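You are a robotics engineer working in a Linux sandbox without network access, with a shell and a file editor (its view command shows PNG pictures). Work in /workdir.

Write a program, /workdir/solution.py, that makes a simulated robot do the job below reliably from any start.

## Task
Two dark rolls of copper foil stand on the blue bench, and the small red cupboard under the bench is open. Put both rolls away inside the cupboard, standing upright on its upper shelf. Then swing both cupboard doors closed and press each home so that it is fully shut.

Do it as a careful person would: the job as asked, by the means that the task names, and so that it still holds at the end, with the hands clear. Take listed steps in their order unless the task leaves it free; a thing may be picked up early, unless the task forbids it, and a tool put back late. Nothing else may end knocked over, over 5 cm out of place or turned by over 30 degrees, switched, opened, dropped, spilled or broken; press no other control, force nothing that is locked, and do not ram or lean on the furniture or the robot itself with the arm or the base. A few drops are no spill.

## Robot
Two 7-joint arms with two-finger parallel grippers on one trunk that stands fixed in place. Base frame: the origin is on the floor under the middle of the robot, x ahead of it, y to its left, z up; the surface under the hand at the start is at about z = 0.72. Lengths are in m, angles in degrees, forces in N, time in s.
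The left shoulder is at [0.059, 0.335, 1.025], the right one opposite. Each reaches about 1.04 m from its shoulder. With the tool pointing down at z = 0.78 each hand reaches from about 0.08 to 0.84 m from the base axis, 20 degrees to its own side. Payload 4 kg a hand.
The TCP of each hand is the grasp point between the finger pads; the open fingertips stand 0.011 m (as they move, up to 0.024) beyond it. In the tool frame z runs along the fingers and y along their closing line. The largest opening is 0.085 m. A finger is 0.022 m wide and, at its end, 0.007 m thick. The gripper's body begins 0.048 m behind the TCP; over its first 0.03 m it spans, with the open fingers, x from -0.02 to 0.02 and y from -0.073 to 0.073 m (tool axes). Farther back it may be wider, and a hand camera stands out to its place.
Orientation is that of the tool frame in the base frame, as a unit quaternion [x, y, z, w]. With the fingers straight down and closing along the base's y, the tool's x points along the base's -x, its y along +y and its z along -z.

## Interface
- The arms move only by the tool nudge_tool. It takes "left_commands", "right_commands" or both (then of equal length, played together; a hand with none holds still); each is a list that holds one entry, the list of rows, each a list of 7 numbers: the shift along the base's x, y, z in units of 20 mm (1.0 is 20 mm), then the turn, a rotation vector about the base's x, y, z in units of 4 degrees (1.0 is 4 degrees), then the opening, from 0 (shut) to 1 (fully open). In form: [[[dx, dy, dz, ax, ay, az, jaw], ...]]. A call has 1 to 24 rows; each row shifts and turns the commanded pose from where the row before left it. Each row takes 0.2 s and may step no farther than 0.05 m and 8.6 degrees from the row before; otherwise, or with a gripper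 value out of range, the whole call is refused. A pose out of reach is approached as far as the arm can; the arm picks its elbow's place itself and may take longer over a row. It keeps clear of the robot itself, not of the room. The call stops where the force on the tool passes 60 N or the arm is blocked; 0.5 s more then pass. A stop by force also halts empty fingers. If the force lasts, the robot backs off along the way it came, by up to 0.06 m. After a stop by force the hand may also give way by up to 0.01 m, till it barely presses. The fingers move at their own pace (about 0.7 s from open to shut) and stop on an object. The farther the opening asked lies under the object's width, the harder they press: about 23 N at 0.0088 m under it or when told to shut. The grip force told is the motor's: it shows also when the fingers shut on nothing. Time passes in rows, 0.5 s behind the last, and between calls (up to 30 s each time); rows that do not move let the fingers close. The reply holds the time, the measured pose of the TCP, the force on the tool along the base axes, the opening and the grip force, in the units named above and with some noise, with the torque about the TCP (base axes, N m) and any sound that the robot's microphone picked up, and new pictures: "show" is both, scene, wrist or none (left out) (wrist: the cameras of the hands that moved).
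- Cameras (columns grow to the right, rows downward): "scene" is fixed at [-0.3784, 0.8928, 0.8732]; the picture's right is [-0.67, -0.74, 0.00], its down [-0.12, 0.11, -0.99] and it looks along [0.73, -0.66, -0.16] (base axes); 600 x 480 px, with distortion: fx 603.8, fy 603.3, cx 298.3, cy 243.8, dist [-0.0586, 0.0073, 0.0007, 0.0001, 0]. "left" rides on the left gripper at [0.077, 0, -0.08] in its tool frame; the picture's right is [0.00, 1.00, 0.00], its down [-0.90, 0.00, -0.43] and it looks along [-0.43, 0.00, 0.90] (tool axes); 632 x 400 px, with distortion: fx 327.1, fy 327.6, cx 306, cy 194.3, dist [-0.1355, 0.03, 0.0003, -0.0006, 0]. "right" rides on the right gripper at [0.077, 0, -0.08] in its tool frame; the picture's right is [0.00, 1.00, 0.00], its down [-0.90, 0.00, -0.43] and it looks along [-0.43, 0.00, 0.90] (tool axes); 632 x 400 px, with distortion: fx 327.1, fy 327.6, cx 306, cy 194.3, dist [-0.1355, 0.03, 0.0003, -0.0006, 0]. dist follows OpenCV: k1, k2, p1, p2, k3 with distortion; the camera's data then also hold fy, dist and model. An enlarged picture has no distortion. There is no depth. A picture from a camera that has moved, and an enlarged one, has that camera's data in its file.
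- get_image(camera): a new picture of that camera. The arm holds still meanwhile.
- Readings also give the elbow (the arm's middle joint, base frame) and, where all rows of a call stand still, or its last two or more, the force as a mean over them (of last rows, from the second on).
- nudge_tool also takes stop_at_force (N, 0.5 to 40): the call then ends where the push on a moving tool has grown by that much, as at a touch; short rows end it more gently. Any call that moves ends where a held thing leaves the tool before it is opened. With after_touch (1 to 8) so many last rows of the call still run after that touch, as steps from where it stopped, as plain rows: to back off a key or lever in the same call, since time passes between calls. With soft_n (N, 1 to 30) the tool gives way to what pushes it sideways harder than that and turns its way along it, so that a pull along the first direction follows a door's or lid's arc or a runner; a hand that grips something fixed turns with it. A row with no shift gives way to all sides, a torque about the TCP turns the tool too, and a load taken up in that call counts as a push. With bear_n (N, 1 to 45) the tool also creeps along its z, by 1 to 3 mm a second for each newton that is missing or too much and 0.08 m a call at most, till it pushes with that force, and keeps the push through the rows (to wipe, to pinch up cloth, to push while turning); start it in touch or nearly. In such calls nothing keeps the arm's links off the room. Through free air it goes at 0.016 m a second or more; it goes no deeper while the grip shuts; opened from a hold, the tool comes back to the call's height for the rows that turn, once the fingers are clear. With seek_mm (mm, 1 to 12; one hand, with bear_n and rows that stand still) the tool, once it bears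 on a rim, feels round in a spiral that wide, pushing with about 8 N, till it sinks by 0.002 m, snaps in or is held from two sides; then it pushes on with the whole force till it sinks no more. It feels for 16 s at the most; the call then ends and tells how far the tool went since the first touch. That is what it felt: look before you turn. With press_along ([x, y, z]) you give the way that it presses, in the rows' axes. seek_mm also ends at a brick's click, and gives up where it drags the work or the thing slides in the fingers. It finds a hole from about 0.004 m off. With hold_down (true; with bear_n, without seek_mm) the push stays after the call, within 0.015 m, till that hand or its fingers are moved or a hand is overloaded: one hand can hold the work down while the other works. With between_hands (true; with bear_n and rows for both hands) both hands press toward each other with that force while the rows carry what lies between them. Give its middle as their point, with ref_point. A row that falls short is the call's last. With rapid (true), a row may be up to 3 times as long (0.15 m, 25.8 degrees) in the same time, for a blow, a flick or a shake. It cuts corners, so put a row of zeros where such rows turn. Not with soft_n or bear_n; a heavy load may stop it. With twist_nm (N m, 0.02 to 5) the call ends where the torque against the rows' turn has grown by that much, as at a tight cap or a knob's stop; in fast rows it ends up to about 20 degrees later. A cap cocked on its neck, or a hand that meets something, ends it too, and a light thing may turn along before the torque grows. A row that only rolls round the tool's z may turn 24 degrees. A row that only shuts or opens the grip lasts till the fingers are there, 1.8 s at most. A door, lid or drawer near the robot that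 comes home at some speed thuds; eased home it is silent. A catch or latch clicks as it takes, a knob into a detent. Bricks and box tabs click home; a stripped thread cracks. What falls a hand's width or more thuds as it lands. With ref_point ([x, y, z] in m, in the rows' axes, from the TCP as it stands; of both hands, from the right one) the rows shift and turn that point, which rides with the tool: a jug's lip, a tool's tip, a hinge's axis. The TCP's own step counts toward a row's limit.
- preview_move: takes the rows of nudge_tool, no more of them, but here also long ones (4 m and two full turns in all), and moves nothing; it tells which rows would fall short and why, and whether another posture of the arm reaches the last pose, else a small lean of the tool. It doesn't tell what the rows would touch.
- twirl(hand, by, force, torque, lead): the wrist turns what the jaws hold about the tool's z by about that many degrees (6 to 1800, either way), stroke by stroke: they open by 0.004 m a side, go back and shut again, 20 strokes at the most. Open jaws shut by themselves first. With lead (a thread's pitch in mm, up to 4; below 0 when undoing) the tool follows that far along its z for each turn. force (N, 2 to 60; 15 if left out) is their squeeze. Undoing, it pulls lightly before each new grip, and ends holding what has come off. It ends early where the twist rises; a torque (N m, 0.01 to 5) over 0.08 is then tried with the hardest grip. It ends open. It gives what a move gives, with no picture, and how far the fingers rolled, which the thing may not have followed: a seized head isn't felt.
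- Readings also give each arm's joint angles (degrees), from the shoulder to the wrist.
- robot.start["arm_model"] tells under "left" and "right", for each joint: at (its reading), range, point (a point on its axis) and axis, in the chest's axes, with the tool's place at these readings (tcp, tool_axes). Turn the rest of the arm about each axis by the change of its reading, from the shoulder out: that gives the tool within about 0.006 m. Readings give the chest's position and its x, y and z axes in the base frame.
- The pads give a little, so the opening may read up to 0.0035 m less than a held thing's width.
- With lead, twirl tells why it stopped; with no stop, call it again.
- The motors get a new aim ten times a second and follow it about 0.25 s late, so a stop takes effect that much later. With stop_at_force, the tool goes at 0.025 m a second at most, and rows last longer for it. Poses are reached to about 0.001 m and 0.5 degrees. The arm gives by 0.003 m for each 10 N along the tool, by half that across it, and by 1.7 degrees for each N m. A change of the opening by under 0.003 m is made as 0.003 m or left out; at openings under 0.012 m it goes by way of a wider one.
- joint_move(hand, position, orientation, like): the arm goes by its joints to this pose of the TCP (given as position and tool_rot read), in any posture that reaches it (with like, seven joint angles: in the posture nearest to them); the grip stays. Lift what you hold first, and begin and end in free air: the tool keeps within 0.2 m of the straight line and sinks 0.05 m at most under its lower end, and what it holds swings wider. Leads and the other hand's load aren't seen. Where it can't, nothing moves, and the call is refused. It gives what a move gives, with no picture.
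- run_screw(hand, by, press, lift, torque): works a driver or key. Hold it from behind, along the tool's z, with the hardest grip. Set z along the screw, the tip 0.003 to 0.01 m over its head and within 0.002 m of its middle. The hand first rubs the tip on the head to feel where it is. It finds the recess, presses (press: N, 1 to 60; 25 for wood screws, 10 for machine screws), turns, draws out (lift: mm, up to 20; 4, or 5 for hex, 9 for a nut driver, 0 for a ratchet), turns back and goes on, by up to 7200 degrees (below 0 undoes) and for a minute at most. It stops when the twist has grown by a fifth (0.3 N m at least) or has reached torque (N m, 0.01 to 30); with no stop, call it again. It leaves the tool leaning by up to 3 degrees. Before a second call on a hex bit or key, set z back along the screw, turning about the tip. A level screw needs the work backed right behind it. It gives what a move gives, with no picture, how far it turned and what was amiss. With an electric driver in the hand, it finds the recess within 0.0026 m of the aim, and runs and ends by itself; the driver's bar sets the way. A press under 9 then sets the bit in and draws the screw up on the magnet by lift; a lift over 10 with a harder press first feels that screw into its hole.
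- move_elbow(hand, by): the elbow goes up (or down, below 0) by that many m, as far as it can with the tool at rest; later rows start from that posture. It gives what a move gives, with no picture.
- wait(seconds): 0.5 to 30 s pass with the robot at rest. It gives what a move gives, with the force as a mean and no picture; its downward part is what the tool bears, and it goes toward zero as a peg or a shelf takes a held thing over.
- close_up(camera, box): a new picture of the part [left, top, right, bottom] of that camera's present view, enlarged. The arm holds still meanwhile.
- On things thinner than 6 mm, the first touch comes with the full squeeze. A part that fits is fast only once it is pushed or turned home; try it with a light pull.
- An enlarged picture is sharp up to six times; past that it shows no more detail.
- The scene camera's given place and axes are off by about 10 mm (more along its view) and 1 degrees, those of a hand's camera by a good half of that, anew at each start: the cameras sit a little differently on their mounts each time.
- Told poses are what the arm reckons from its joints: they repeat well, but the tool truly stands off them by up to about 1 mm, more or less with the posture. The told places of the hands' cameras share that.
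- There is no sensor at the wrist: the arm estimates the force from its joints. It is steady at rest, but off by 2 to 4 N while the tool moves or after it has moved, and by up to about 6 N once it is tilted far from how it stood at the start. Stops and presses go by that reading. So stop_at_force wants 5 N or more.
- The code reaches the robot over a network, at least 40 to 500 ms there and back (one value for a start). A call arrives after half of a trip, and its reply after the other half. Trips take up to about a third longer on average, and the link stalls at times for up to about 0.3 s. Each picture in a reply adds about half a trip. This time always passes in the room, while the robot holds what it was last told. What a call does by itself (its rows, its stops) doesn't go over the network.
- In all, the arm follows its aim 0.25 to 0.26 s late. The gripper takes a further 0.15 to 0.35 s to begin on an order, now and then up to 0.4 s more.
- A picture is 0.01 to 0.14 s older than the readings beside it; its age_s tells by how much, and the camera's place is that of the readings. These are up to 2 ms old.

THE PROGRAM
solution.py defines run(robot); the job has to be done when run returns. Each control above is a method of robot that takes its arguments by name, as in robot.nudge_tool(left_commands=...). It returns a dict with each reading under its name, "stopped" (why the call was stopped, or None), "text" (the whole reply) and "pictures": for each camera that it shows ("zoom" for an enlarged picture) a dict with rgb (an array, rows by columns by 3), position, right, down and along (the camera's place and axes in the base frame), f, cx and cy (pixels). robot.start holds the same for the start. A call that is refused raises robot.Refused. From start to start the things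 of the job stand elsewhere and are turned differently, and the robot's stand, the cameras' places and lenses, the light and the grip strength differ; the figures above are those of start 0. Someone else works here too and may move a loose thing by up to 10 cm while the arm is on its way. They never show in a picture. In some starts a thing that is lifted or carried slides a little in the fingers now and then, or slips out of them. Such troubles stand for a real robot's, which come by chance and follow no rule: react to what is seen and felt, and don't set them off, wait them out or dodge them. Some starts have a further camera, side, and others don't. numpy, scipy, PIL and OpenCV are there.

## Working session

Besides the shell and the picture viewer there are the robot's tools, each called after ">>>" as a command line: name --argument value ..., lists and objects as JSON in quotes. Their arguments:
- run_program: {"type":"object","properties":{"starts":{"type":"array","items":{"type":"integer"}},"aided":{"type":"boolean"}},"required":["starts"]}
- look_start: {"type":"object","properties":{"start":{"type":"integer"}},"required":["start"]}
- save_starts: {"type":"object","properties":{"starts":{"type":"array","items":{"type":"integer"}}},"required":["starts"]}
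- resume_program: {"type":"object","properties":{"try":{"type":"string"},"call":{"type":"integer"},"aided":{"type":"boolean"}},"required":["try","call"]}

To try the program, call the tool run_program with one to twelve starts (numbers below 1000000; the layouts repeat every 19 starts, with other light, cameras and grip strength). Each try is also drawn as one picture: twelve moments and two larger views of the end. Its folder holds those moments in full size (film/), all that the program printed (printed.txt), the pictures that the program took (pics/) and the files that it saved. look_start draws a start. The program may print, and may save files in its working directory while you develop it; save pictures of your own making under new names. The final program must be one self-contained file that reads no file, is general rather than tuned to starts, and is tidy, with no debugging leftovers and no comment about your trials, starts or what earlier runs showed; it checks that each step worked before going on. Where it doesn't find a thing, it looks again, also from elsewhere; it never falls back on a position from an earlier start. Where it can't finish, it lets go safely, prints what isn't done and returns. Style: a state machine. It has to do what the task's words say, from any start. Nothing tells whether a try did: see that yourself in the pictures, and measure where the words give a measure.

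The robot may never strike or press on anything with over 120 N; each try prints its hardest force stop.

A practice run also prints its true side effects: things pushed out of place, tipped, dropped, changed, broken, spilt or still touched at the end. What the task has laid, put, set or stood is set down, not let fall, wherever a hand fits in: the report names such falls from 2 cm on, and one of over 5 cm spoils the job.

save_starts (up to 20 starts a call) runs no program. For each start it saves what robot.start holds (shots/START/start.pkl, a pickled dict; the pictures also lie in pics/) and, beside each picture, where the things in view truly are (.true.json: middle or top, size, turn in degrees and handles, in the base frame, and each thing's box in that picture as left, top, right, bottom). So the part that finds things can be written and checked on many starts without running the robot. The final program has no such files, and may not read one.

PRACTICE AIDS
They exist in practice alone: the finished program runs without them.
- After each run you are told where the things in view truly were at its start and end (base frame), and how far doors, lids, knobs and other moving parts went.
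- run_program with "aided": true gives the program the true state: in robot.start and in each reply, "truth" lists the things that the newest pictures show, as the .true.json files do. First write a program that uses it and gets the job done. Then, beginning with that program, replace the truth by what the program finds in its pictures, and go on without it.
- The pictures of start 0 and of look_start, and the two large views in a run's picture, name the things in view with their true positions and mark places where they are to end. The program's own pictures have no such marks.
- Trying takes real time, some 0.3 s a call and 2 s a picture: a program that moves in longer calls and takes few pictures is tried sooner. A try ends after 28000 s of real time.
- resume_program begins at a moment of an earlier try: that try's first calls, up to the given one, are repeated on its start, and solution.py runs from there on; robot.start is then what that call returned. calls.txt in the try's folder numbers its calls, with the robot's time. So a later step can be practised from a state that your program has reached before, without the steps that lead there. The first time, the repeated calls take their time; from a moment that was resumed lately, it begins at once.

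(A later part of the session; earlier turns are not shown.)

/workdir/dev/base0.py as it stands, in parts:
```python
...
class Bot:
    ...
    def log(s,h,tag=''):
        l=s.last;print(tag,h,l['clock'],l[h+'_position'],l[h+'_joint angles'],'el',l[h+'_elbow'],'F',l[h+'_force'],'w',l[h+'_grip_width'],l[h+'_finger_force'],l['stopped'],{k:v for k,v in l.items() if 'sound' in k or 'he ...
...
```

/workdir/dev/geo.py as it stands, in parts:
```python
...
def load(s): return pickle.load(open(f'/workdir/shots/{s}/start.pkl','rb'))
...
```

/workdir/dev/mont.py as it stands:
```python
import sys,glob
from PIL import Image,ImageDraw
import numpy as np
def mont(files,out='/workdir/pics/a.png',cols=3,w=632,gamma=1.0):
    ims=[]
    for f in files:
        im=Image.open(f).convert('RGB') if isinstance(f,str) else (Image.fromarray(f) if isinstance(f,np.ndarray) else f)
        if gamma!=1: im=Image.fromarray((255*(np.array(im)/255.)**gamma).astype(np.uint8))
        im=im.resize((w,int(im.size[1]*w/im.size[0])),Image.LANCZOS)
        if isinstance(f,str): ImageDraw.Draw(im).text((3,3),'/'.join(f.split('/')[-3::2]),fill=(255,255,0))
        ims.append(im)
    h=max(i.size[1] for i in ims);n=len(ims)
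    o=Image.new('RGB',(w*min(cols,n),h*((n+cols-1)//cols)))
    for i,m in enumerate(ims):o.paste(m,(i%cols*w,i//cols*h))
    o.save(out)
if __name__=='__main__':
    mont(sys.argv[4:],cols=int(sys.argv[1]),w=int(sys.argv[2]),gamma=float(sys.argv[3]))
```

View /workdir/pics/a.png

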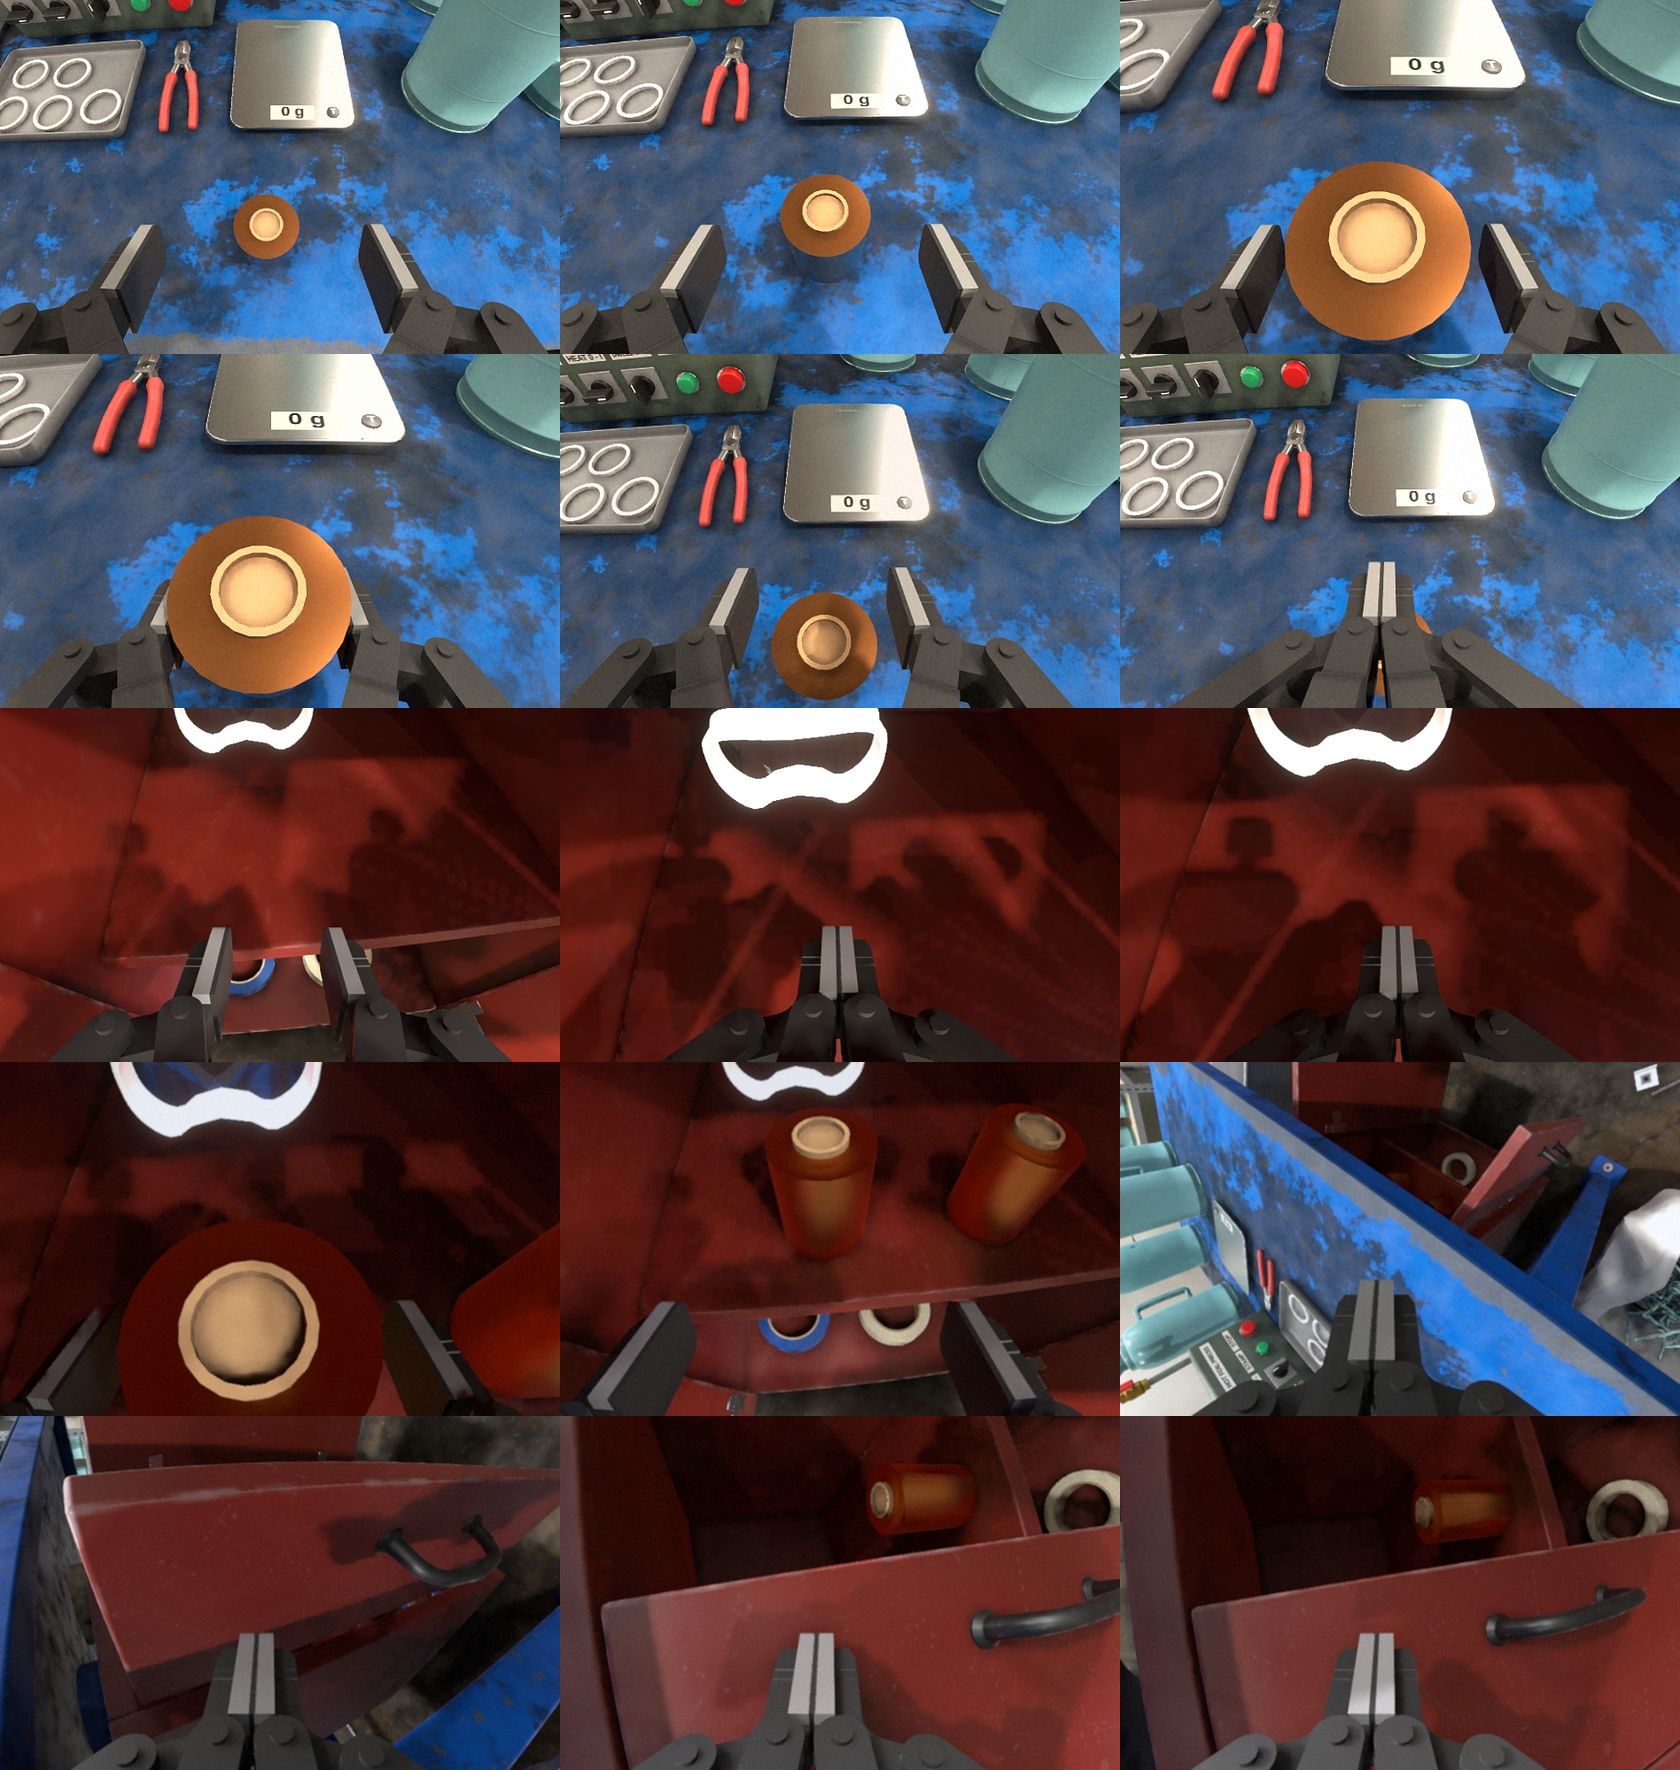

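```bash
cd /workdir/dev; cat > p0_head.py <<'E'
"""Stow two foil rolls on the cupboard's upper shelf, then shut both doors.

Only the hand cameras are used. Lengths are in m, angles in degrees, forces in N.
A pose is a pair: the TCP's position and the tool's rotation matrix.
"""
import itertools
from dataclasses import dataclass

import cv2
import numpy as np
from scipy.ndimage import map_coordinates
from scipy.optimize import minimize
from scipy.spatial.transform import Rotation

UP = np.array([0.0, 0.0, 1.0])
SIDE = {"left": 1, "right": -1}
OPEN, SHUT = 1.0, 0.0

# A roll: wound foil, with a pale core that stands proud of its top.
ROLL_RADIUS, ROLL_HEIGHT = 0.030, 0.080
CORE_RADIUS, CORE_HEIGHT = 0.015, 0.084

# The furniture's build. Where it stands, and how its doors stand, is measured.
BENCH_TOP, BENCH_UNDERSIDE = 0.72, 0.68
SHELF_TOP, SHELF_SETBACK = 0.352, 0.033
CUPBOARD_DEPTH = 0.45
DOOR_WIDTH, DOOR_THICKNESS, DOOR_FOOT, DOOR_TOP = 0.194, 0.018, 0.062, 0.618


# ---------------------------------------------------------------- geometry

def turn(axis, angle):
    return Rotation.from_euler(axis, angle, degrees=True).as_matrix()


def aim(pitch, yaw=0.0, roll=0.0):
    """Tool rotation with the fingers `pitch` below level; at no roll the camera is on top."""
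    return turn("z", yaw) @ turn("y", 90 + pitch) @ turn("z", 180 + roll)


def heading(yaw):
    return turn("z", yaw)[:, 0]


def norm(vectors):
    return np.linalg.norm(vectors, axis=-1)


def grid(*axes):
    return np.stack(np.meshgrid(*axes), axis=-1).reshape(-1, len(axes))


def span(reach, step):
    return np.arange(-reach, reach + step / 2, step)


def climb(score, start, steps):
    """The parameters near `start` at which `score` peaks."""
    start, steps = np.asarray(start, float), np.asarray(steps, float)
    simplex = np.vstack([np.zeros(len(start)), np.eye(len(start))])
    found = minimize(lambda u: -score(start + u * steps), simplex[0], method="Nelder-Mead",
                     options={"initial_simplex": simplex, "xatol": 0.02, "fatol": 1e-4})
    return start + found.x * steps


E
cat > p1_view.py <<'E'
# ------------------------------------------------------------------ seeing

class View:
    """A picture with its camera. `mount` shifts the camera's told place, in its own axes."""

    def __init__(self, picture, mount):
        self.rgb = picture["rgb"].astype(np.float32)
        self.axes = np.array([picture["right"], picture["down"], picture["along"]], float)
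        self.origin = np.array(picture["position"], float) + mount @ self.axes
        self.focal = np.array([picture["f"], picture.get("fy", picture["f"])])
        self.middle = np.array([picture["cx"], picture["cy"]])
        self.lens = np.array(picture.get("dist", np.zeros(5)), float)
        self.slopes = {}

    def project(self, points):
        """Pixels (column, row) of points in the base frame."""
        local = (points - self.origin) @ self.axes.T
        flat = local[..., :2] / np.maximum(local[..., 2:], 1e-3)
        return self.distort(np.clip(flat, -3, 3))

    def distort(self, flat):
        k1, k2, p1, p2, k3 = self.lens
        x, y = flat[..., 0], flat[..., 1]
        r2 = x * x + y * y
        gain = 1 + r2 * (k1 + r2 * (k2 + r2 * k3))
        bent = np.stack([x * gain + 2 * p1 * x * y + p2 * (r2 + 2 * x * x),
                         y * gain + 2 * p2 * x * y + p1 * (r2 + 2 * y * y)], axis=-1)
        return bent * self.focal + self.middle

    @staticmethod
    def sample(image, pixels):
        where = [pixels[..., 1], pixels[..., 0]]
        return [map_coordinates(plane, where, order=1) for plane in np.moveaxis(image, -1, 0)]

    def colours(self, points):
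        return self.sample(cv2.GaussianBlur(self.rgb, (0, 0), 1.5), self.project(points))

    def edge_fit(self, curves, blur):
        """How well curves (..., curve, point, xyz) lie on edges of the picture; 1 at best."""
        if blur not in self.slopes:
            soft = cv2.GaussianBlur(np.sqrt(self.rgb + 8), (0, 0), blur)
            dy, dx = np.gradient(soft * blur, axis=(0, 1))
            self.slopes[blur] = np.stack([dx * dx, dx * dy, dy * dy], axis=-1).sum(axis=2)
        pixels = self.project(curves)
        way = np.diff(pixels, axis=-2)
        u, v = np.moveaxis(way / (norm(way)[..., None] + 1e-9), -1, 0)
        xx, xy, yy = self.sample(self.slopes[blur], pixels[..., :-1, :] + way / 2)
        along = np.sqrt(np.abs(u * u * xx + 2 * u * v * xy + v * v * yy))
        across = np.sqrt(np.abs(xx + yy - along ** 2))
        return ((across - along) / (across + along + 0.3)).mean(axis=(-1, -2))


def pad_edges(opening):
    """The edges of both finger pads that the hand's camera sees, in tool axes."""
    half, tip, root, thick = 0.011, 0.011, -0.0265, 0.007
    ends = np.array([[(half, 0, root), (half, 0, tip - 0.003)],
                     [(half, thick, root), (half, thick, tip - 0.003)],
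                     [(-half, 0, root), (-half, 0, tip - 0.003)],
                     [(0.007, 0, tip), (-0.007, 0, tip)],
                     [(half, 0, root), (half, thick, root)],
                     [(half - 0.001, 0, tip - 0.001), (half - 0.001, thick, tip - 0.001)]])
    edges = np.linspace(ends[:, 0], ends[:, 1], 7, axis=1) + (0, opening / 2, 0)
    return np.concatenate([edges, edges * (1, -1, 1)])


def find_mount(shots):
    """The camera's shift on its mount, from (picture, pose, opening) shots of the open fingers."""
    seen = [(View(picture, np.zeros(3)), position + pad_edges(opening) @ rotation.T)
            for picture, (position, rotation), opening in shots]

    def score(mount, blur):
        return sum(view.edge_fit(edges - (mount @ view.axes)[..., None, None, :], blur)
                   for view, edges in seen) / len(seen)

    guesses = grid(span(0.014, 0.001), span(0.014, 0.001), span(0.022, 0.002))
    best = guesses[np.argmax(score(guesses, 1.5))]
    mount = climb(lambda m: score(m, 1.0), best, [0.0005, 0.0005, 0.001])
    return mount, score(mount, 1.0)


E
cat p0_head.py p1_view.py > v.py; cat > t_mount.py <<'E'
from v import *
import pickle,glob,time,base0
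from mont import mont
from PIL import Image,ImageDraw
np.set_printoptions(precision=1,suppress=True)
assert np.allclose(aim(30,20,40),base0.aim(30,20,40))
ims=[];M={}
for f in sorted(glob.glob('../runs/00[56]_*/log.pkl')):
    L=pickle.load(open(f,'rb'))
    for hand in SIDE:
        S=[(p,pose,w) for tag,h,p,T,pose,w in L if h==hand and tag in('survey','over','pre') and w>.08]
        t=time.time();m,s=find_mount(S[:2]);M[f,hand]=m
        m2,s2=find_mount(S[-1:])
        print(f,hand,m*1000,round(s,2),(m2-m)*1000,round(s2,2),round(time.time()-t,1))
        if len(ims)<8 and hand=='left':
            p,pose,w=S[0];v=View(p,m);im=Image.fromarray(p['rgb']).resize((632*3,1200),Image.BICUBIC);d=ImageDraw.Draw(im)
            for c in v.project(pose[0]+pad_edges(w)@pose[1].T):d.line([tuple(x) for x in (c+.5)*3-.5],fill=(255,0,0))
            ims.append(im.crop((250,680,1600,1200)))
pickle.dump(M,open('mounts.pkl','wb'))
mont(ims[:4],cols=1,w=1350)
E
python3 t_mount.py
```

```text
../runs/005_start0/log.pkl left [  3.6  -2.7 -13.8] 0.52 [ 0.2 -0.6 -0.5] 0.62 1.5
../runs/005_start0/log.pkl right [ 3.4 -3.6  0.8] 0.56 [ 0.1  0.5 -0.1] 0.55 1.4
../runs/006_start1/log.pkl left [-1.8  0.1  6.2] 0.55 [ 0.1 -0.2  0.5] 0.56 1.4
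../runs/006_start1/log.pkl right [5.  2.8 7.9] 0.55 [-0.1 -0.6 -0.3] 0.66 1.4
../runs/006_start10/log.pkl left [-0.6  4.2  4.7] 0.58 [-0.3 -0.1  0.1] 0.58 1.5
../runs/006_start10/log.pkl right [-5.1  4.  10.5] 0.54 [ 0.4  0.1 -0.6] 0.64 1.5
../runs/006_start13/log.pkl left [ -5.6  -6.6 -13.1] 0.57 [-0.1  0.6  0.1] 0.66 1.3
../runs/006_start13/log.pkl right [  3.   -4.2 -10.2] 0.55 [0. 0. 0.] 0.55 0.9
../runs/006_start17/log.pkl left [ 1.7 -2.1 -3.6] 0.56 [0.1 0.2 0.1] 0.55 1.5
../runs/006_start17/log.pkl right [-0.1 -3.  -5. ] 0.57 [ 0.6 -0.2  0. ] 0.67 1.3
../runs/006_start18/log.pkl left [ 5.2  0.6 20. ] 0.48 [-0.  -0.2  0.5] 0.59 1.6
../runs/006_start18/log.pkl right [ 0.2 -0.3  3.9] 0.53 [-0.4 -0.5 -0.2] 0.55 1.4
../runs/006_start3/log.pkl left [-4.8 -1.2 -4.9] 0.55 [ 0.  -0.   0.1] 0.62 1.4
../runs/006_start3/log.pkl right [ 5.5  1.2 -1.3] 0.58 [-0.  -0.2 -0.1] 0.57 1.2
../runs/006_start5/log.pkl left [-2.  -1.7  5.2] 0.57 [-0.3 -0.3 -0. ] 0.67 1.5
../runs/006_start5/log.pkl right [ 3.8  0.8 -6.6] 0.56 [0.  0.1 0.3] 0.5 1.3
../runs/006_start6/log.pkl left [-2.7  4.8  4.2] 0.52 [ 0.2 -0.2 -0.6] 0.53 1.5
../runs/006_start6/log.pkl right [ 4.  -1.4 -1.2] 0.51 [ 0.2 -0.3 -0.1] 0.58 1.5
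```

View /workdir/pics/a.png

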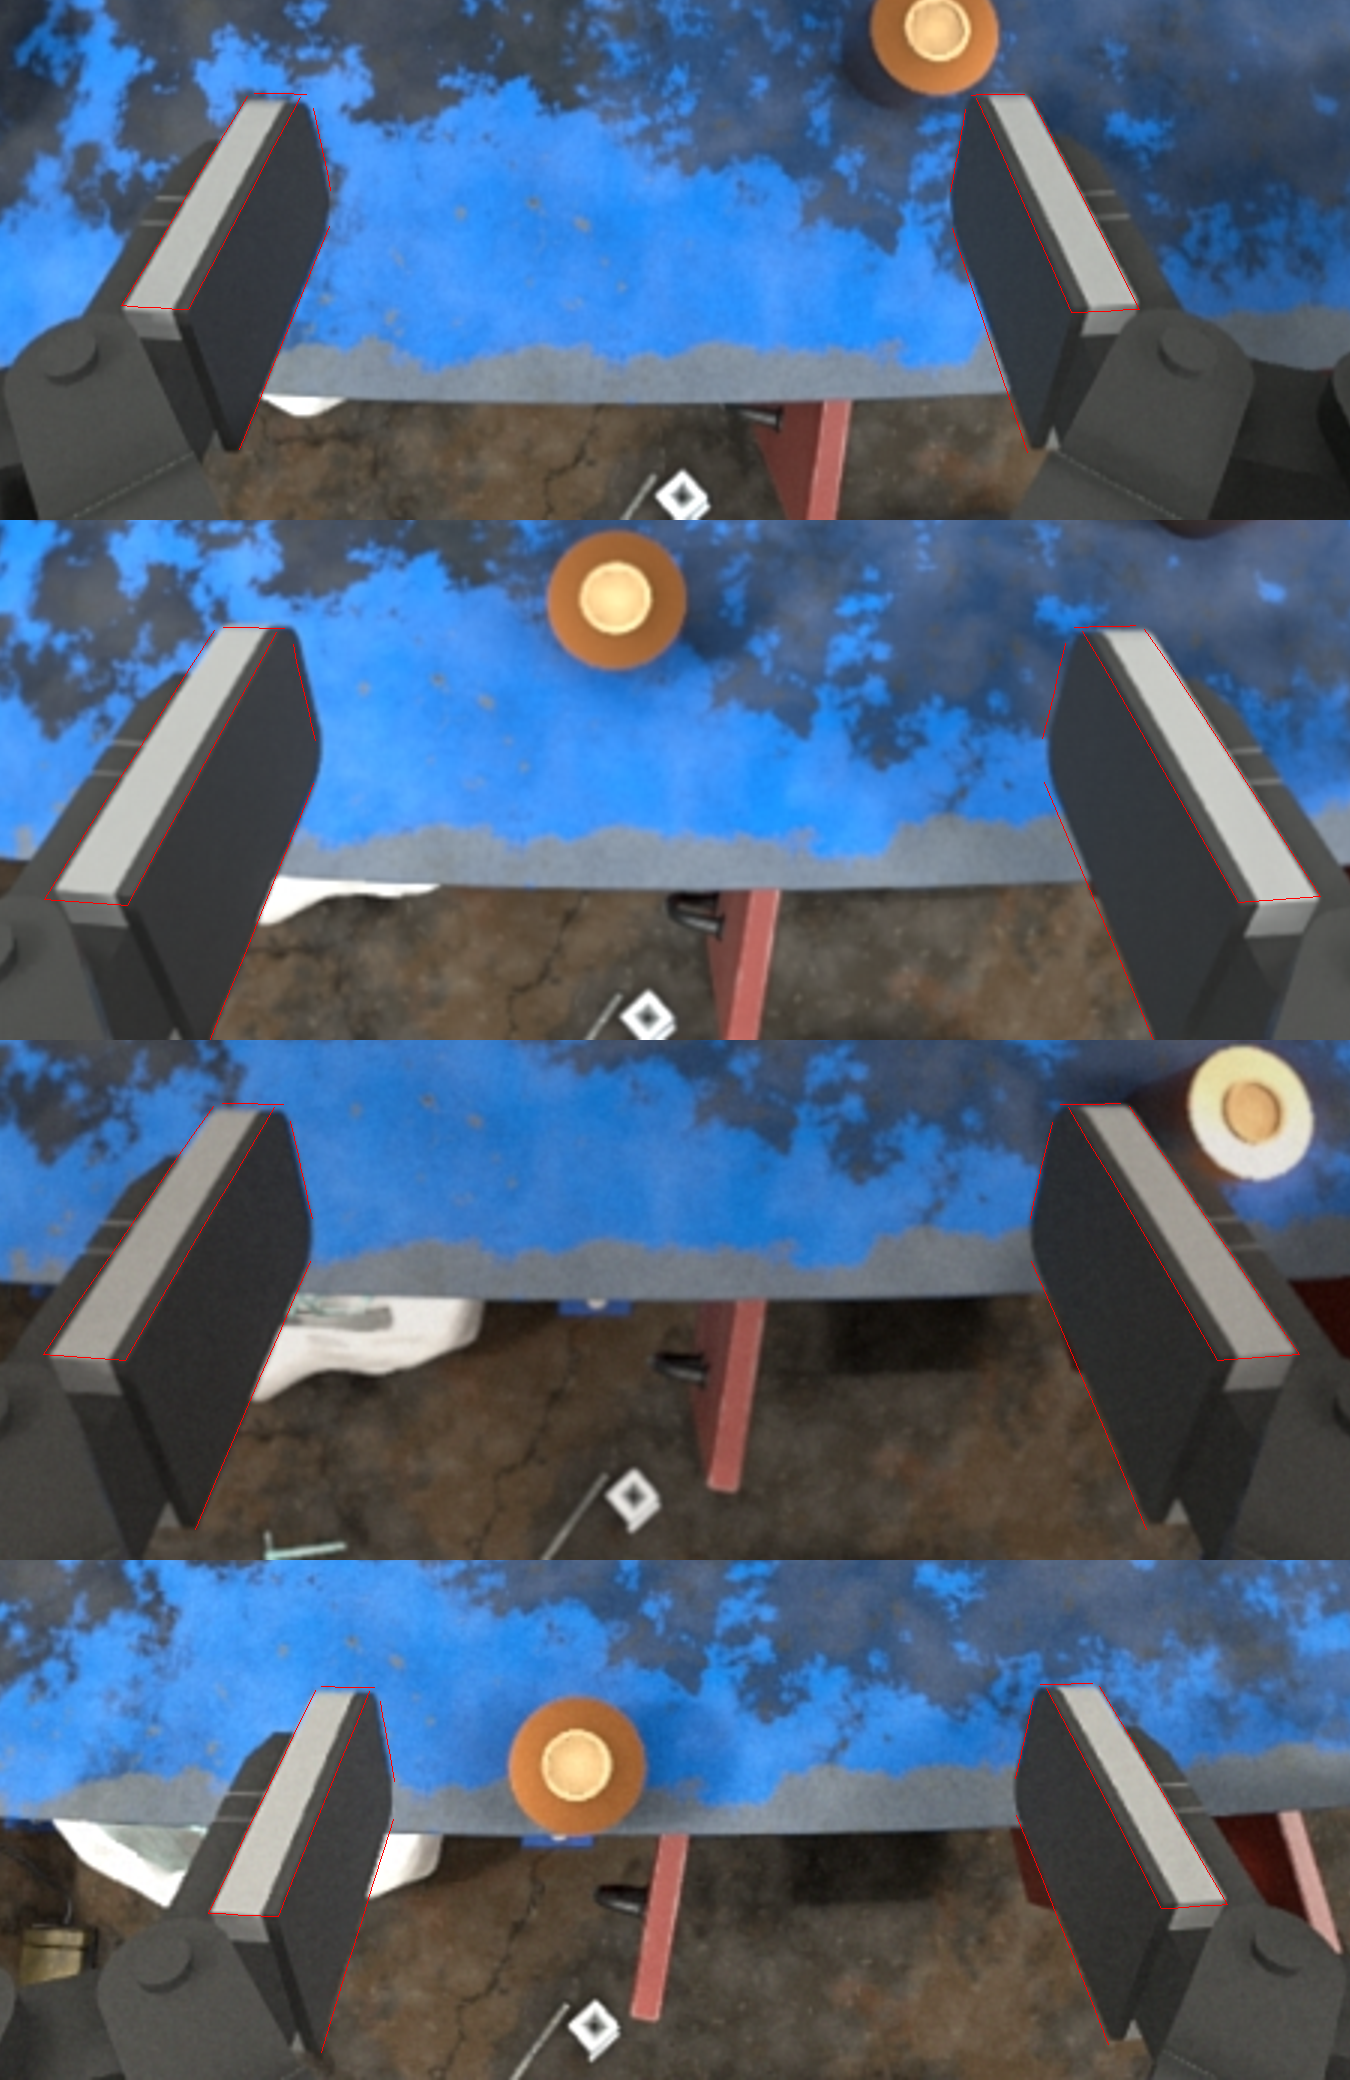

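```bash
cd /workdir; ls; ls dev runs shots; cat dev/p0_head.py dev/p1_view.py
```

```text
dev
pics
runs
shots
solution.py
start0
summ.py
dev:
base0.py
calib.py
e1.py
e2.py
e3.py
geo.py
mont.py
mounts.pkl
o.txt
opt_door.py
opt_stow.py
p0_head.py
p1_view.py
sim.py
t_mount.py
v.py
x0.npy

runs:
002_start7
003_start0
004_start0
005_start0
006_start1
006_start10
006_start13
006_start17
006_start18
006_start3
006_start5
006_start6

shots:
0
1
10
11
12
13
14
15
16
17
18
19
2
3
4
5
6
7
8
9
"""Stow two foil rolls on the cupboard's upper shelf, then shut both doors.

Only the hand cameras are used. Lengths are in m, angles in degrees, forces in N.
A pose is a pair: the TCP's position and the tool's rotation matrix.
"""
import itertools
from dataclasses import dataclass

import cv2
import numpy as np
from scipy.ndimage import map_coordinates
from scipy.optimize import minimize
from scipy.spatial.transform import Rotation

UP = np.array([0.0, 0.0, 1.0])
SIDE = {"left": 1, "right": -1}
OPEN, SHUT = 1.0, 0.0

# A roll: wound foil, with a pale core that stands proud of its top.
ROLL_RADIUS, ROLL_HEIGHT = 0.030, 0.080
CORE_RADIUS, CORE_HEIGHT = 0.015, 0.084

# The furniture's build. Where it stands, and how its doors stand, is measured.
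BENCH_TOP, BENCH_UNDERSIDE = 0.72, 0.68
SHELF_TOP, SHELF_SETBACK = 0.352, 0.033
CUPBOARD_DEPTH = 0.45
DOOR_WIDTH, DOOR_THICKNESS, DOOR_FOOT, DOOR_TOP = 0.194, 0.018, 0.062, 0.618


# ---------------------------------------------------------------- geometry

def turn(axis, angle):
    return Rotation.from_euler(axis, angle, degrees=True).as_matrix()


def aim(pitch, yaw=0.0, roll=0.0):
    """Tool rotation with the fingers `pitch` below level; at no roll the camera is on top."""
    return turn("z", yaw) @ turn("y", 90 + pitch) @ turn("z", 180 + roll)


def heading(yaw):
    return turn("z", yaw)[:, 0]


def norm(vectors):
    return np.linalg.norm(vectors, axis=-1)


def grid(*axes):
    return np.stack(np.meshgrid(*axes), axis=-1).reshape(-1, len(axes))


def span(reach, step):
    return np.arange(-reach, reach + step / 2, step)


def climb(score, start, steps):
    """The parameters near `start` at which `score` peaks."""
    start, steps = np.asarray(start, float), np.asarray(steps, float)
    simplex = np.vstack([np.zeros(len(start)), np.eye(len(start))])
    found = minimize(lambda u: -score(start + u * steps), simplex[0], method="Nelder-Mead",
                     options={"initial_simplex": simplex, "xatol": 0.02, "fatol": 1e-4})
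    return start + found.x * steps


# ------------------------------------------------------------------ seeing

class View:
    """A picture with its camera. `mount` shifts the camera's told place, in its own axes."""

    def __init__(self, picture, mount):
        self.rgb = picture["rgb"].astype(np.float32)
        self.axes = np.array([picture["right"], picture["down"], picture["along"]], float)
        self.origin = np.array(picture["position"], float) + mount @ self.axes
        self.focal = np.array([picture["f"], picture.get("fy", picture["f"])])
        self.middle = np.array([picture["cx"], picture["cy"]])
        self.lens = np.array(picture.get("dist", np.zeros(5)), float)
        self.slopes = {}

    def project(self, points):
        """Pixels (column, row) of points in the base frame."""
        local = (points - self.origin) @ self.axes.T
        flat = local[..., :2] / np.maximum(local[..., 2:], 1e-3)
        return self.distort(np.clip(flat, -3, 3))

    def distort(self, flat):
        k1, k2, p1, p2, k3 = self.lens
        x, y = flat[..., 0], flat[..., 1]
        r2 = x * x + y * y
        gain = 1 + r2 * (k1 + r2 * (k2 + r2 * k3))
        bent = np.stack([x * gain + 2 * p1 * x * y + p2 * (r2 + 2 * x * x),
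                         y * gain + 2 * p2 * x * y + p1 * (r2 + 2 * y * y)], axis=-1)
        return bent * self.focal + self.middle

    @staticmethod
    def sample(image, pixels):
        where = [pixels[..., 1], pixels[..., 0]]
        return [map_coordinates(plane, where, order=1) for plane in np.moveaxis(image, -1, 0)]

    def colours(self, points):
        return self.sample(cv2.GaussianBlur(self.rgb, (0, 0), 1.5), self.project(points))

    def edge_fit(self, curves, blur):
        """How well curves (..., curve, point, xyz) lie on edges of the picture; 1 at best."""
        if blur not in self.slopes:
            soft = cv2.GaussianBlur(np.sqrt(self.rgb + 8), (0, 0), blur)
            dy, dx = np.gradient(soft * blur, axis=(0, 1))
            self.slopes[blur] = np.stack([dx * dx, dx * dy, dy * dy], axis=-1).sum(axis=2)
        pixels = self.project(curves)
        way = np.diff(pixels, axis=-2)
        u, v = np.moveaxis(way / (norm(way)[..., None] + 1e-9), -1, 0)
        xx, xy, yy = self.sample(self.slopes[blur], pixels[..., :-1, :] + way / 2)
        along = np.sqrt(np.abs(u * u * xx + 2 * u * v * xy + v * v * yy))
        across = np.sqrt(np.abs(xx + yy - along ** 2))
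        return ((across - along) / (across + along + 0.3)).mean(axis=(-1, -2))


def pad_edges(opening):
    """The edges of both finger pads that the hand's camera sees, in tool axes."""
    half, tip, root, thick = 0.011, 0.011, -0.0265, 0.007
    ends = np.array([[(half, 0, root), (half, 0, tip - 0.003)],
                     [(half, thick, root), (half, thick, tip - 0.003)],
                     [(-half, 0, root), (-half, 0, tip - 0.003)],
                     [(0.007, 0, tip), (-0.007, 0, tip)],
                     [(half, 0, root), (half, thick, root)],
                     [(half - 0.001, 0, tip - 0.001), (half - 0.001, thick, tip - 0.001)]])
    edges = np.linspace(ends[:, 0], ends[:, 1], 7, axis=1) + (0, opening / 2, 0)
    return np.concatenate([edges, edges * (1, -1, 1)])


def find_mount(shots):
    """The camera's shift on its mount, from (picture, pose, opening) shots of the open fingers."""
    seen = [(View(picture, np.zeros(3)), position + pad_edges(opening) @ rotation.T)
            for picture, (position, rotation), opening in shots]

    def score(mount, blur):
        return sum(view.edge_fit(edges - (mount @ view.axes)[..., None, None, :], blur)
                   for view, edges in seen) / len(seen)

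    guesses = grid(span(0.014, 0.001), span(0.014, 0.001), span(0.022, 0.002))
    best = guesses[np.argmax(score(guesses, 1.5))]
    mount = climb(lambda m: score(m, 1.0), best, [0.0005, 0.0005, 0.001])
    return mount, score(mount, 1.0)
```

```bash
cd /workdir/dev; cat base0.py e3.py
```

```text
import numpy as np, cv2, pickle
from scipy.spatial.transform import Rotation as Rot
np.set_printoptions(precision=4,suppress=True,linewidth=200)
def aim(pitch,yaw=0,roll=0):
    p,y=np.radians([pitch,yaw])
    z=np.array([np.cos(p)*np.cos(y),np.cos(p)*np.sin(y),-np.sin(p)])
    x=np.array([np.sin(p)*np.cos(y),np.sin(p)*np.sin(y),np.cos(p)])
    return np.c_[x,np.cross(z,x),z]@Rot.from_euler('z',roll,degrees=True).as_matrix()
class Kin:
    def __init__(s,start,hand):
        m=start['arm_model'][hand]; c=np.array(start['chest position'])
        s.at=np.array(m['at']);s.rng=np.array(m['range']);s.pt=np.array(m['point'])+c
        s.ax=np.array(m['axis']);s.ax/=np.linalg.norm(s.ax,axis=1)[:,None]
        s.tcp=np.array(m['tcp'])+c;s.R=np.array(m['tool_axes']).T
    def fk(s,q):
        R=np.eye(3);t=np.zeros(3);P=[];A=[]
        Rs=Rot.from_rotvec(s.ax*np.radians(np.array(q)-s.at)[:,None]).as_matrix()
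        for i in range(7):
            P.append(R@s.pt[i]+t);A.append(R@s.ax[i])
            t=t+R@(s.pt[i]-Rs[i]@s.pt[i]);R=R@Rs[i]
        return R@s.tcp+t,R@s.R,np.array(P),np.array(A)
    def ik(s,pos,R,q,n=100):
        q=np.array(q,float)
        for _ in range(n):
            p,r,P,A=s.fk(q)
            e=np.r_[pos-p,0.3*Rot.from_matrix(R@r.T).as_rotvec()]
            if np.linalg.norm(e)<1e-5:break
            J=np.r_[np.cross(A,p-P).T,0.3*A.T]
            d=J.T@np.linalg.solve(J@J.T+1e-4*np.eye(6),e)
            d*=min(1,0.2/np.abs(d).max())
            q=np.clip(q+np.degrees(d),s.rng[:,0]+1,s.rng[:,1]-1)
        return q,np.linalg.norm(e)
class Bot:
    def __init__(s,robot):
        s.r=robot;s.last=robot.start;s.jaw={h:(1.0 if robot.start[h+'_grip_width']>0.08 else 0.0) for h in('left','right')}
    def pose(s,h): return np.array(s.last[h+'_position']),Rot.from_quat(s.last[h+'_tool_rot']).as_matrix()
    def log(s,h,tag=''):
        l=s.last;print(tag,h,l['clock'],l[h+'_position'],l[h+'_joint angles'],'el',l[h+'_elbow'],'F',l[h+'_force'],'w',l[h+'_grip_width'],l[h+'_finger_force'],l['stopped'],{k:v for k,v in l.items() if 'sound' in k or 'heard' in k})
    def rows(s,h,way,step=0.03,turn=6):
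        p,R=s.pose(h);rows=[]
        for q,S in way:
            d=np.array(q)-p;w=Rot.from_matrix(S@R.T).as_rotvec(degrees=True)
            n=max(1,int(np.ceil(max(np.linalg.norm(d)/step,np.linalg.norm(w)/turn))))
            rows+=[[*map(float,d/n/0.02),*map(float,w/n/4),s.jaw[h]]]*n;p,R=np.array(q),S
        return rows
    def move(s,h,pos,R,step=0.03,turn=6,**kw):
        rows=s.rows(h,[(pos,R)],step,turn)
        for i in range(0,len(rows),24):
            s.last=s.r.nudge_tool(**{h+'_commands':[rows[i:i+24]]},**kw);s.log(h,'mv')
            if s.last['stopped']:break
    def jm(s,h,pos,R,like):
        s.last=s.r.joint_move(hand=h,position=list(map(float,pos)),orientation=list(map(float,Rot.from_matrix(R).as_quat())),like=list(map(float,like)));s.log(h,'jm')
    def grip(s,h,j):
        s.jaw[h]=j;s.last=s.r.nudge_tool(**{h+'_commands':[[[0,0,0,0,0,0,j]]*2]});s.log(h,'grip')
    def look(s,h):
        return s.r.get_image(camera=h)['pictures'][h]
SG={'left':1,'right':-1}
def posture(k,sg,pos,R):
    w=np.array(pos)-.3095*R[:,2]-k.pt[1];d=min(np.linalg.norm(w),.73)
    q4=np.degrees(np.arccos(np.clip((d*d-.4208**2-.3143**2)/(2*.4208*.3143),-1,1)))
    a=np.degrees(np.arctan2(.3143*np.sin(np.radians(q4)),.4208+.3143*np.cos(np.radians(q4))))
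    q=np.array([-sg*np.degrees(np.arctan2(w[1],w[0])),np.degrees(np.arctan2(np.hypot(w[0],w[1]),w[2]))-a,0,q4,0,0,0])
    M=k.fk(q)[1].T@R;e=Rot.from_matrix(M).as_euler('ZYZ',degrees=True)
    a=np.array([sg*e[0],-e[1],sg*e[2]]);c=(np.array([sg*e[0]+180,e[1],sg*e[2]+180])+180)%360-180
    q[4:]=a if abs(a).max()<135 or abs(a).max()<abs(c).max() else c
    return k.ik(np.array(pos),R,q)[0]
def run(robot):
    b=Bot(robot);K={h:Kin(robot.start,h) for h in SG};LOG=[]
    def look(h,tag):
        r=robot.get_image(camera=h);LOG.append((tag,h,r['pictures'][h],r.get('truth'),b.pose(h),b.last[h+'_grip_width']));pickle.dump(LOG,open('log.pkl','wb'))
        print('LOOK',tag,[(t['centre'],t['tilt']) for t in r['truth'] if 'roll of' in t['name']],[t['now'] for t in r['truth'] if 'door' in t['name']])
        return r['truth']
    def goto(h,pos,R): b.jm(h,pos,R,posture(K[h],SG[h],pos,R))
    def park(h): goto(h,[.46,SG[h]*.58,1.05],aim(35,30*SG[h]))
    def sv(h):
        goto(h,[.57,SG[h]*.22,1.12],aim(46));T=look(h,'survey');park(h);return T
    def extra():
        x=[l for l in b.last['text'].split('\n') if not l.startswith(('left','right','chest','clock','head '))]
        if x:print('   EXTRA',x)
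    T=robot.start['truth']
    pv=[t['pivot'] for t in T if t['name'].startswith('left red')][0];o=np.array([pv[0],pv[1]-.194,0]);e=o[0]-.08
    for h in SG:
        p,R=b.pose(h);b.move(h,[p[0],p[1],1.03],R);T=sv(h)
    h='left' if o[1]<0.03 else 'right'
    goto(h,[.44,0.02,.90],aim(48));look(h,'cup');park(h)
    G=32
    for n in range(2):
        rolls=[np.array(t['centre']) for t in (T+look('left','parked') if n==0 else sv('left')+sv('right')) if 'roll of' in t['name'] and t['centre'][2]>.7]
        c=min(rolls,key=lambda r:r[0])
        if n==0:h='left' if c[1]>=max(r[1] for r in rolls) else 'right'
        else:h='left' if h=='right' else 'right'
        sg=SG[h]
        for it in range(3):
            yaw=np.clip(np.degrees(np.arctan2(c[1]-sg*.2,c[0])),-35,35)*.7;d=aim(0,yaw)[:,2]
            g=np.array([c[0],c[1],.72+.056]);pre=g-.05*d+[0,0,.085]
            if it==0:goto(h,pre+[0,0,.08],aim(G+8,yaw));look(h,'over')
            b.move(h,pre,aim(G,yaw))
            c2=min([np.array(t['centre']) for t in look(h,'pre') if 'roll of' in t['name']],key=lambda r:np.linalg.norm(r-c))
            if np.linalg.norm(c2-c)<.003:break
            c=c2
        b.move(h,g,aim(G,yaw),step=.02);look(h,'at')
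        b.grip(h,0);look(h,'held')
        b.move(h,g+[0,0,.11],aim(G,yaw),step=.02);extra();look(h,'held')
        yaw=-5*sg;d=aim(0,yaw)[:,2];Tt=o+[.09,sg*.064,.408];E=Tt-.105*d+[0,0,.035];lane=o[1]-sg*.03
        b.move(h,[e-.02,lane,.88],aim(42,yaw));extra();look(h,'held')
        for p,R in [([e-.065,lane,.85],aim(45,yaw)),([e-.08,lane,.72],aim(55,yaw)),([e-.075,(lane+E[1])/2,.55],aim(55,yaw)),([e-.03,E[1],.48],aim(46,yaw)),(E,aim(G,yaw))]:
            b.move(h,p,R);extra()
        look(h,'held')
        b.move(h,Tt+[0,0,.022],aim(G,yaw),step=.02);look(h,'held')
        b.move(h,Tt-[0,0,.015],aim(G,yaw),step=.002,stop_at_force=7);extra();look(h,'held')
        b.last=robot.wait(seconds=.5);b.log(h,'wait')
        b.grip(h,1);extra();look(h,'released')
        b.move(h,E,aim(G,yaw),step=.02);look(h,'placed')
        for p,R in [([e-.065,lane,.85],aim(45,yaw)),([e-.08,lane,.72],aim(55,yaw)),([e-.075,(lane+E[1])/2,.55],aim(55,yaw)),([e-.03,E[1],.48],aim(46,yaw))][::-1]:
            b.move(h,p,R)
        b.move(h,[e-.03,lane,.95],aim(48,yaw))
        park(h)
    for h,sg in SG.items():
        def dp(th,off=0):
            f=th/100;t=np.radians(th);R=aim(22+8*f,sg*(-32-38*f),sg*90)
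            u=np.array([-np.sin(t),-sg*np.cos(t),0]);n=np.array([np.cos(t),-sg*np.sin(t),0])
            return o+[0,sg*.194,.545+.025*f]+.155*u-(.0125+off)*n-.013*R[:,2],R
        b.grip(h,0)
        p,R=dp(100,.035);goto(h,p+[-.02,0,.33],aim(50,-70*sg,90*sg));look(h,'doorhigh')
        b.move(h,p+[-.02,0,.15],R);b.move(h,p,R);look(h,'door')
        for th in range(100,9,-15):
            b.move(h,*dp(th),step=.01)
        p,R=dp(0,-.015)
        b.move(h,p,R,step=.003,stop_at_force=15);extra();look(h,'doorpress');print('nominal',dp(0)[0])
        b.move(h,*dp(0,.04));extra();look(h,'doorback')
        b.move(h,*dp(30,.01));b.move(h,*dp(65,.01));look(h,'doorback')
        p,R=dp(65,.01);b.move(h,p+[-.02,0,.33],aim(50,-70*sg,90*sg));park(h)
    goto(h,[.44,0.02,.90],aim(48));look(h,'cupshut');park(h)
    print(' '*2500+'done')
```

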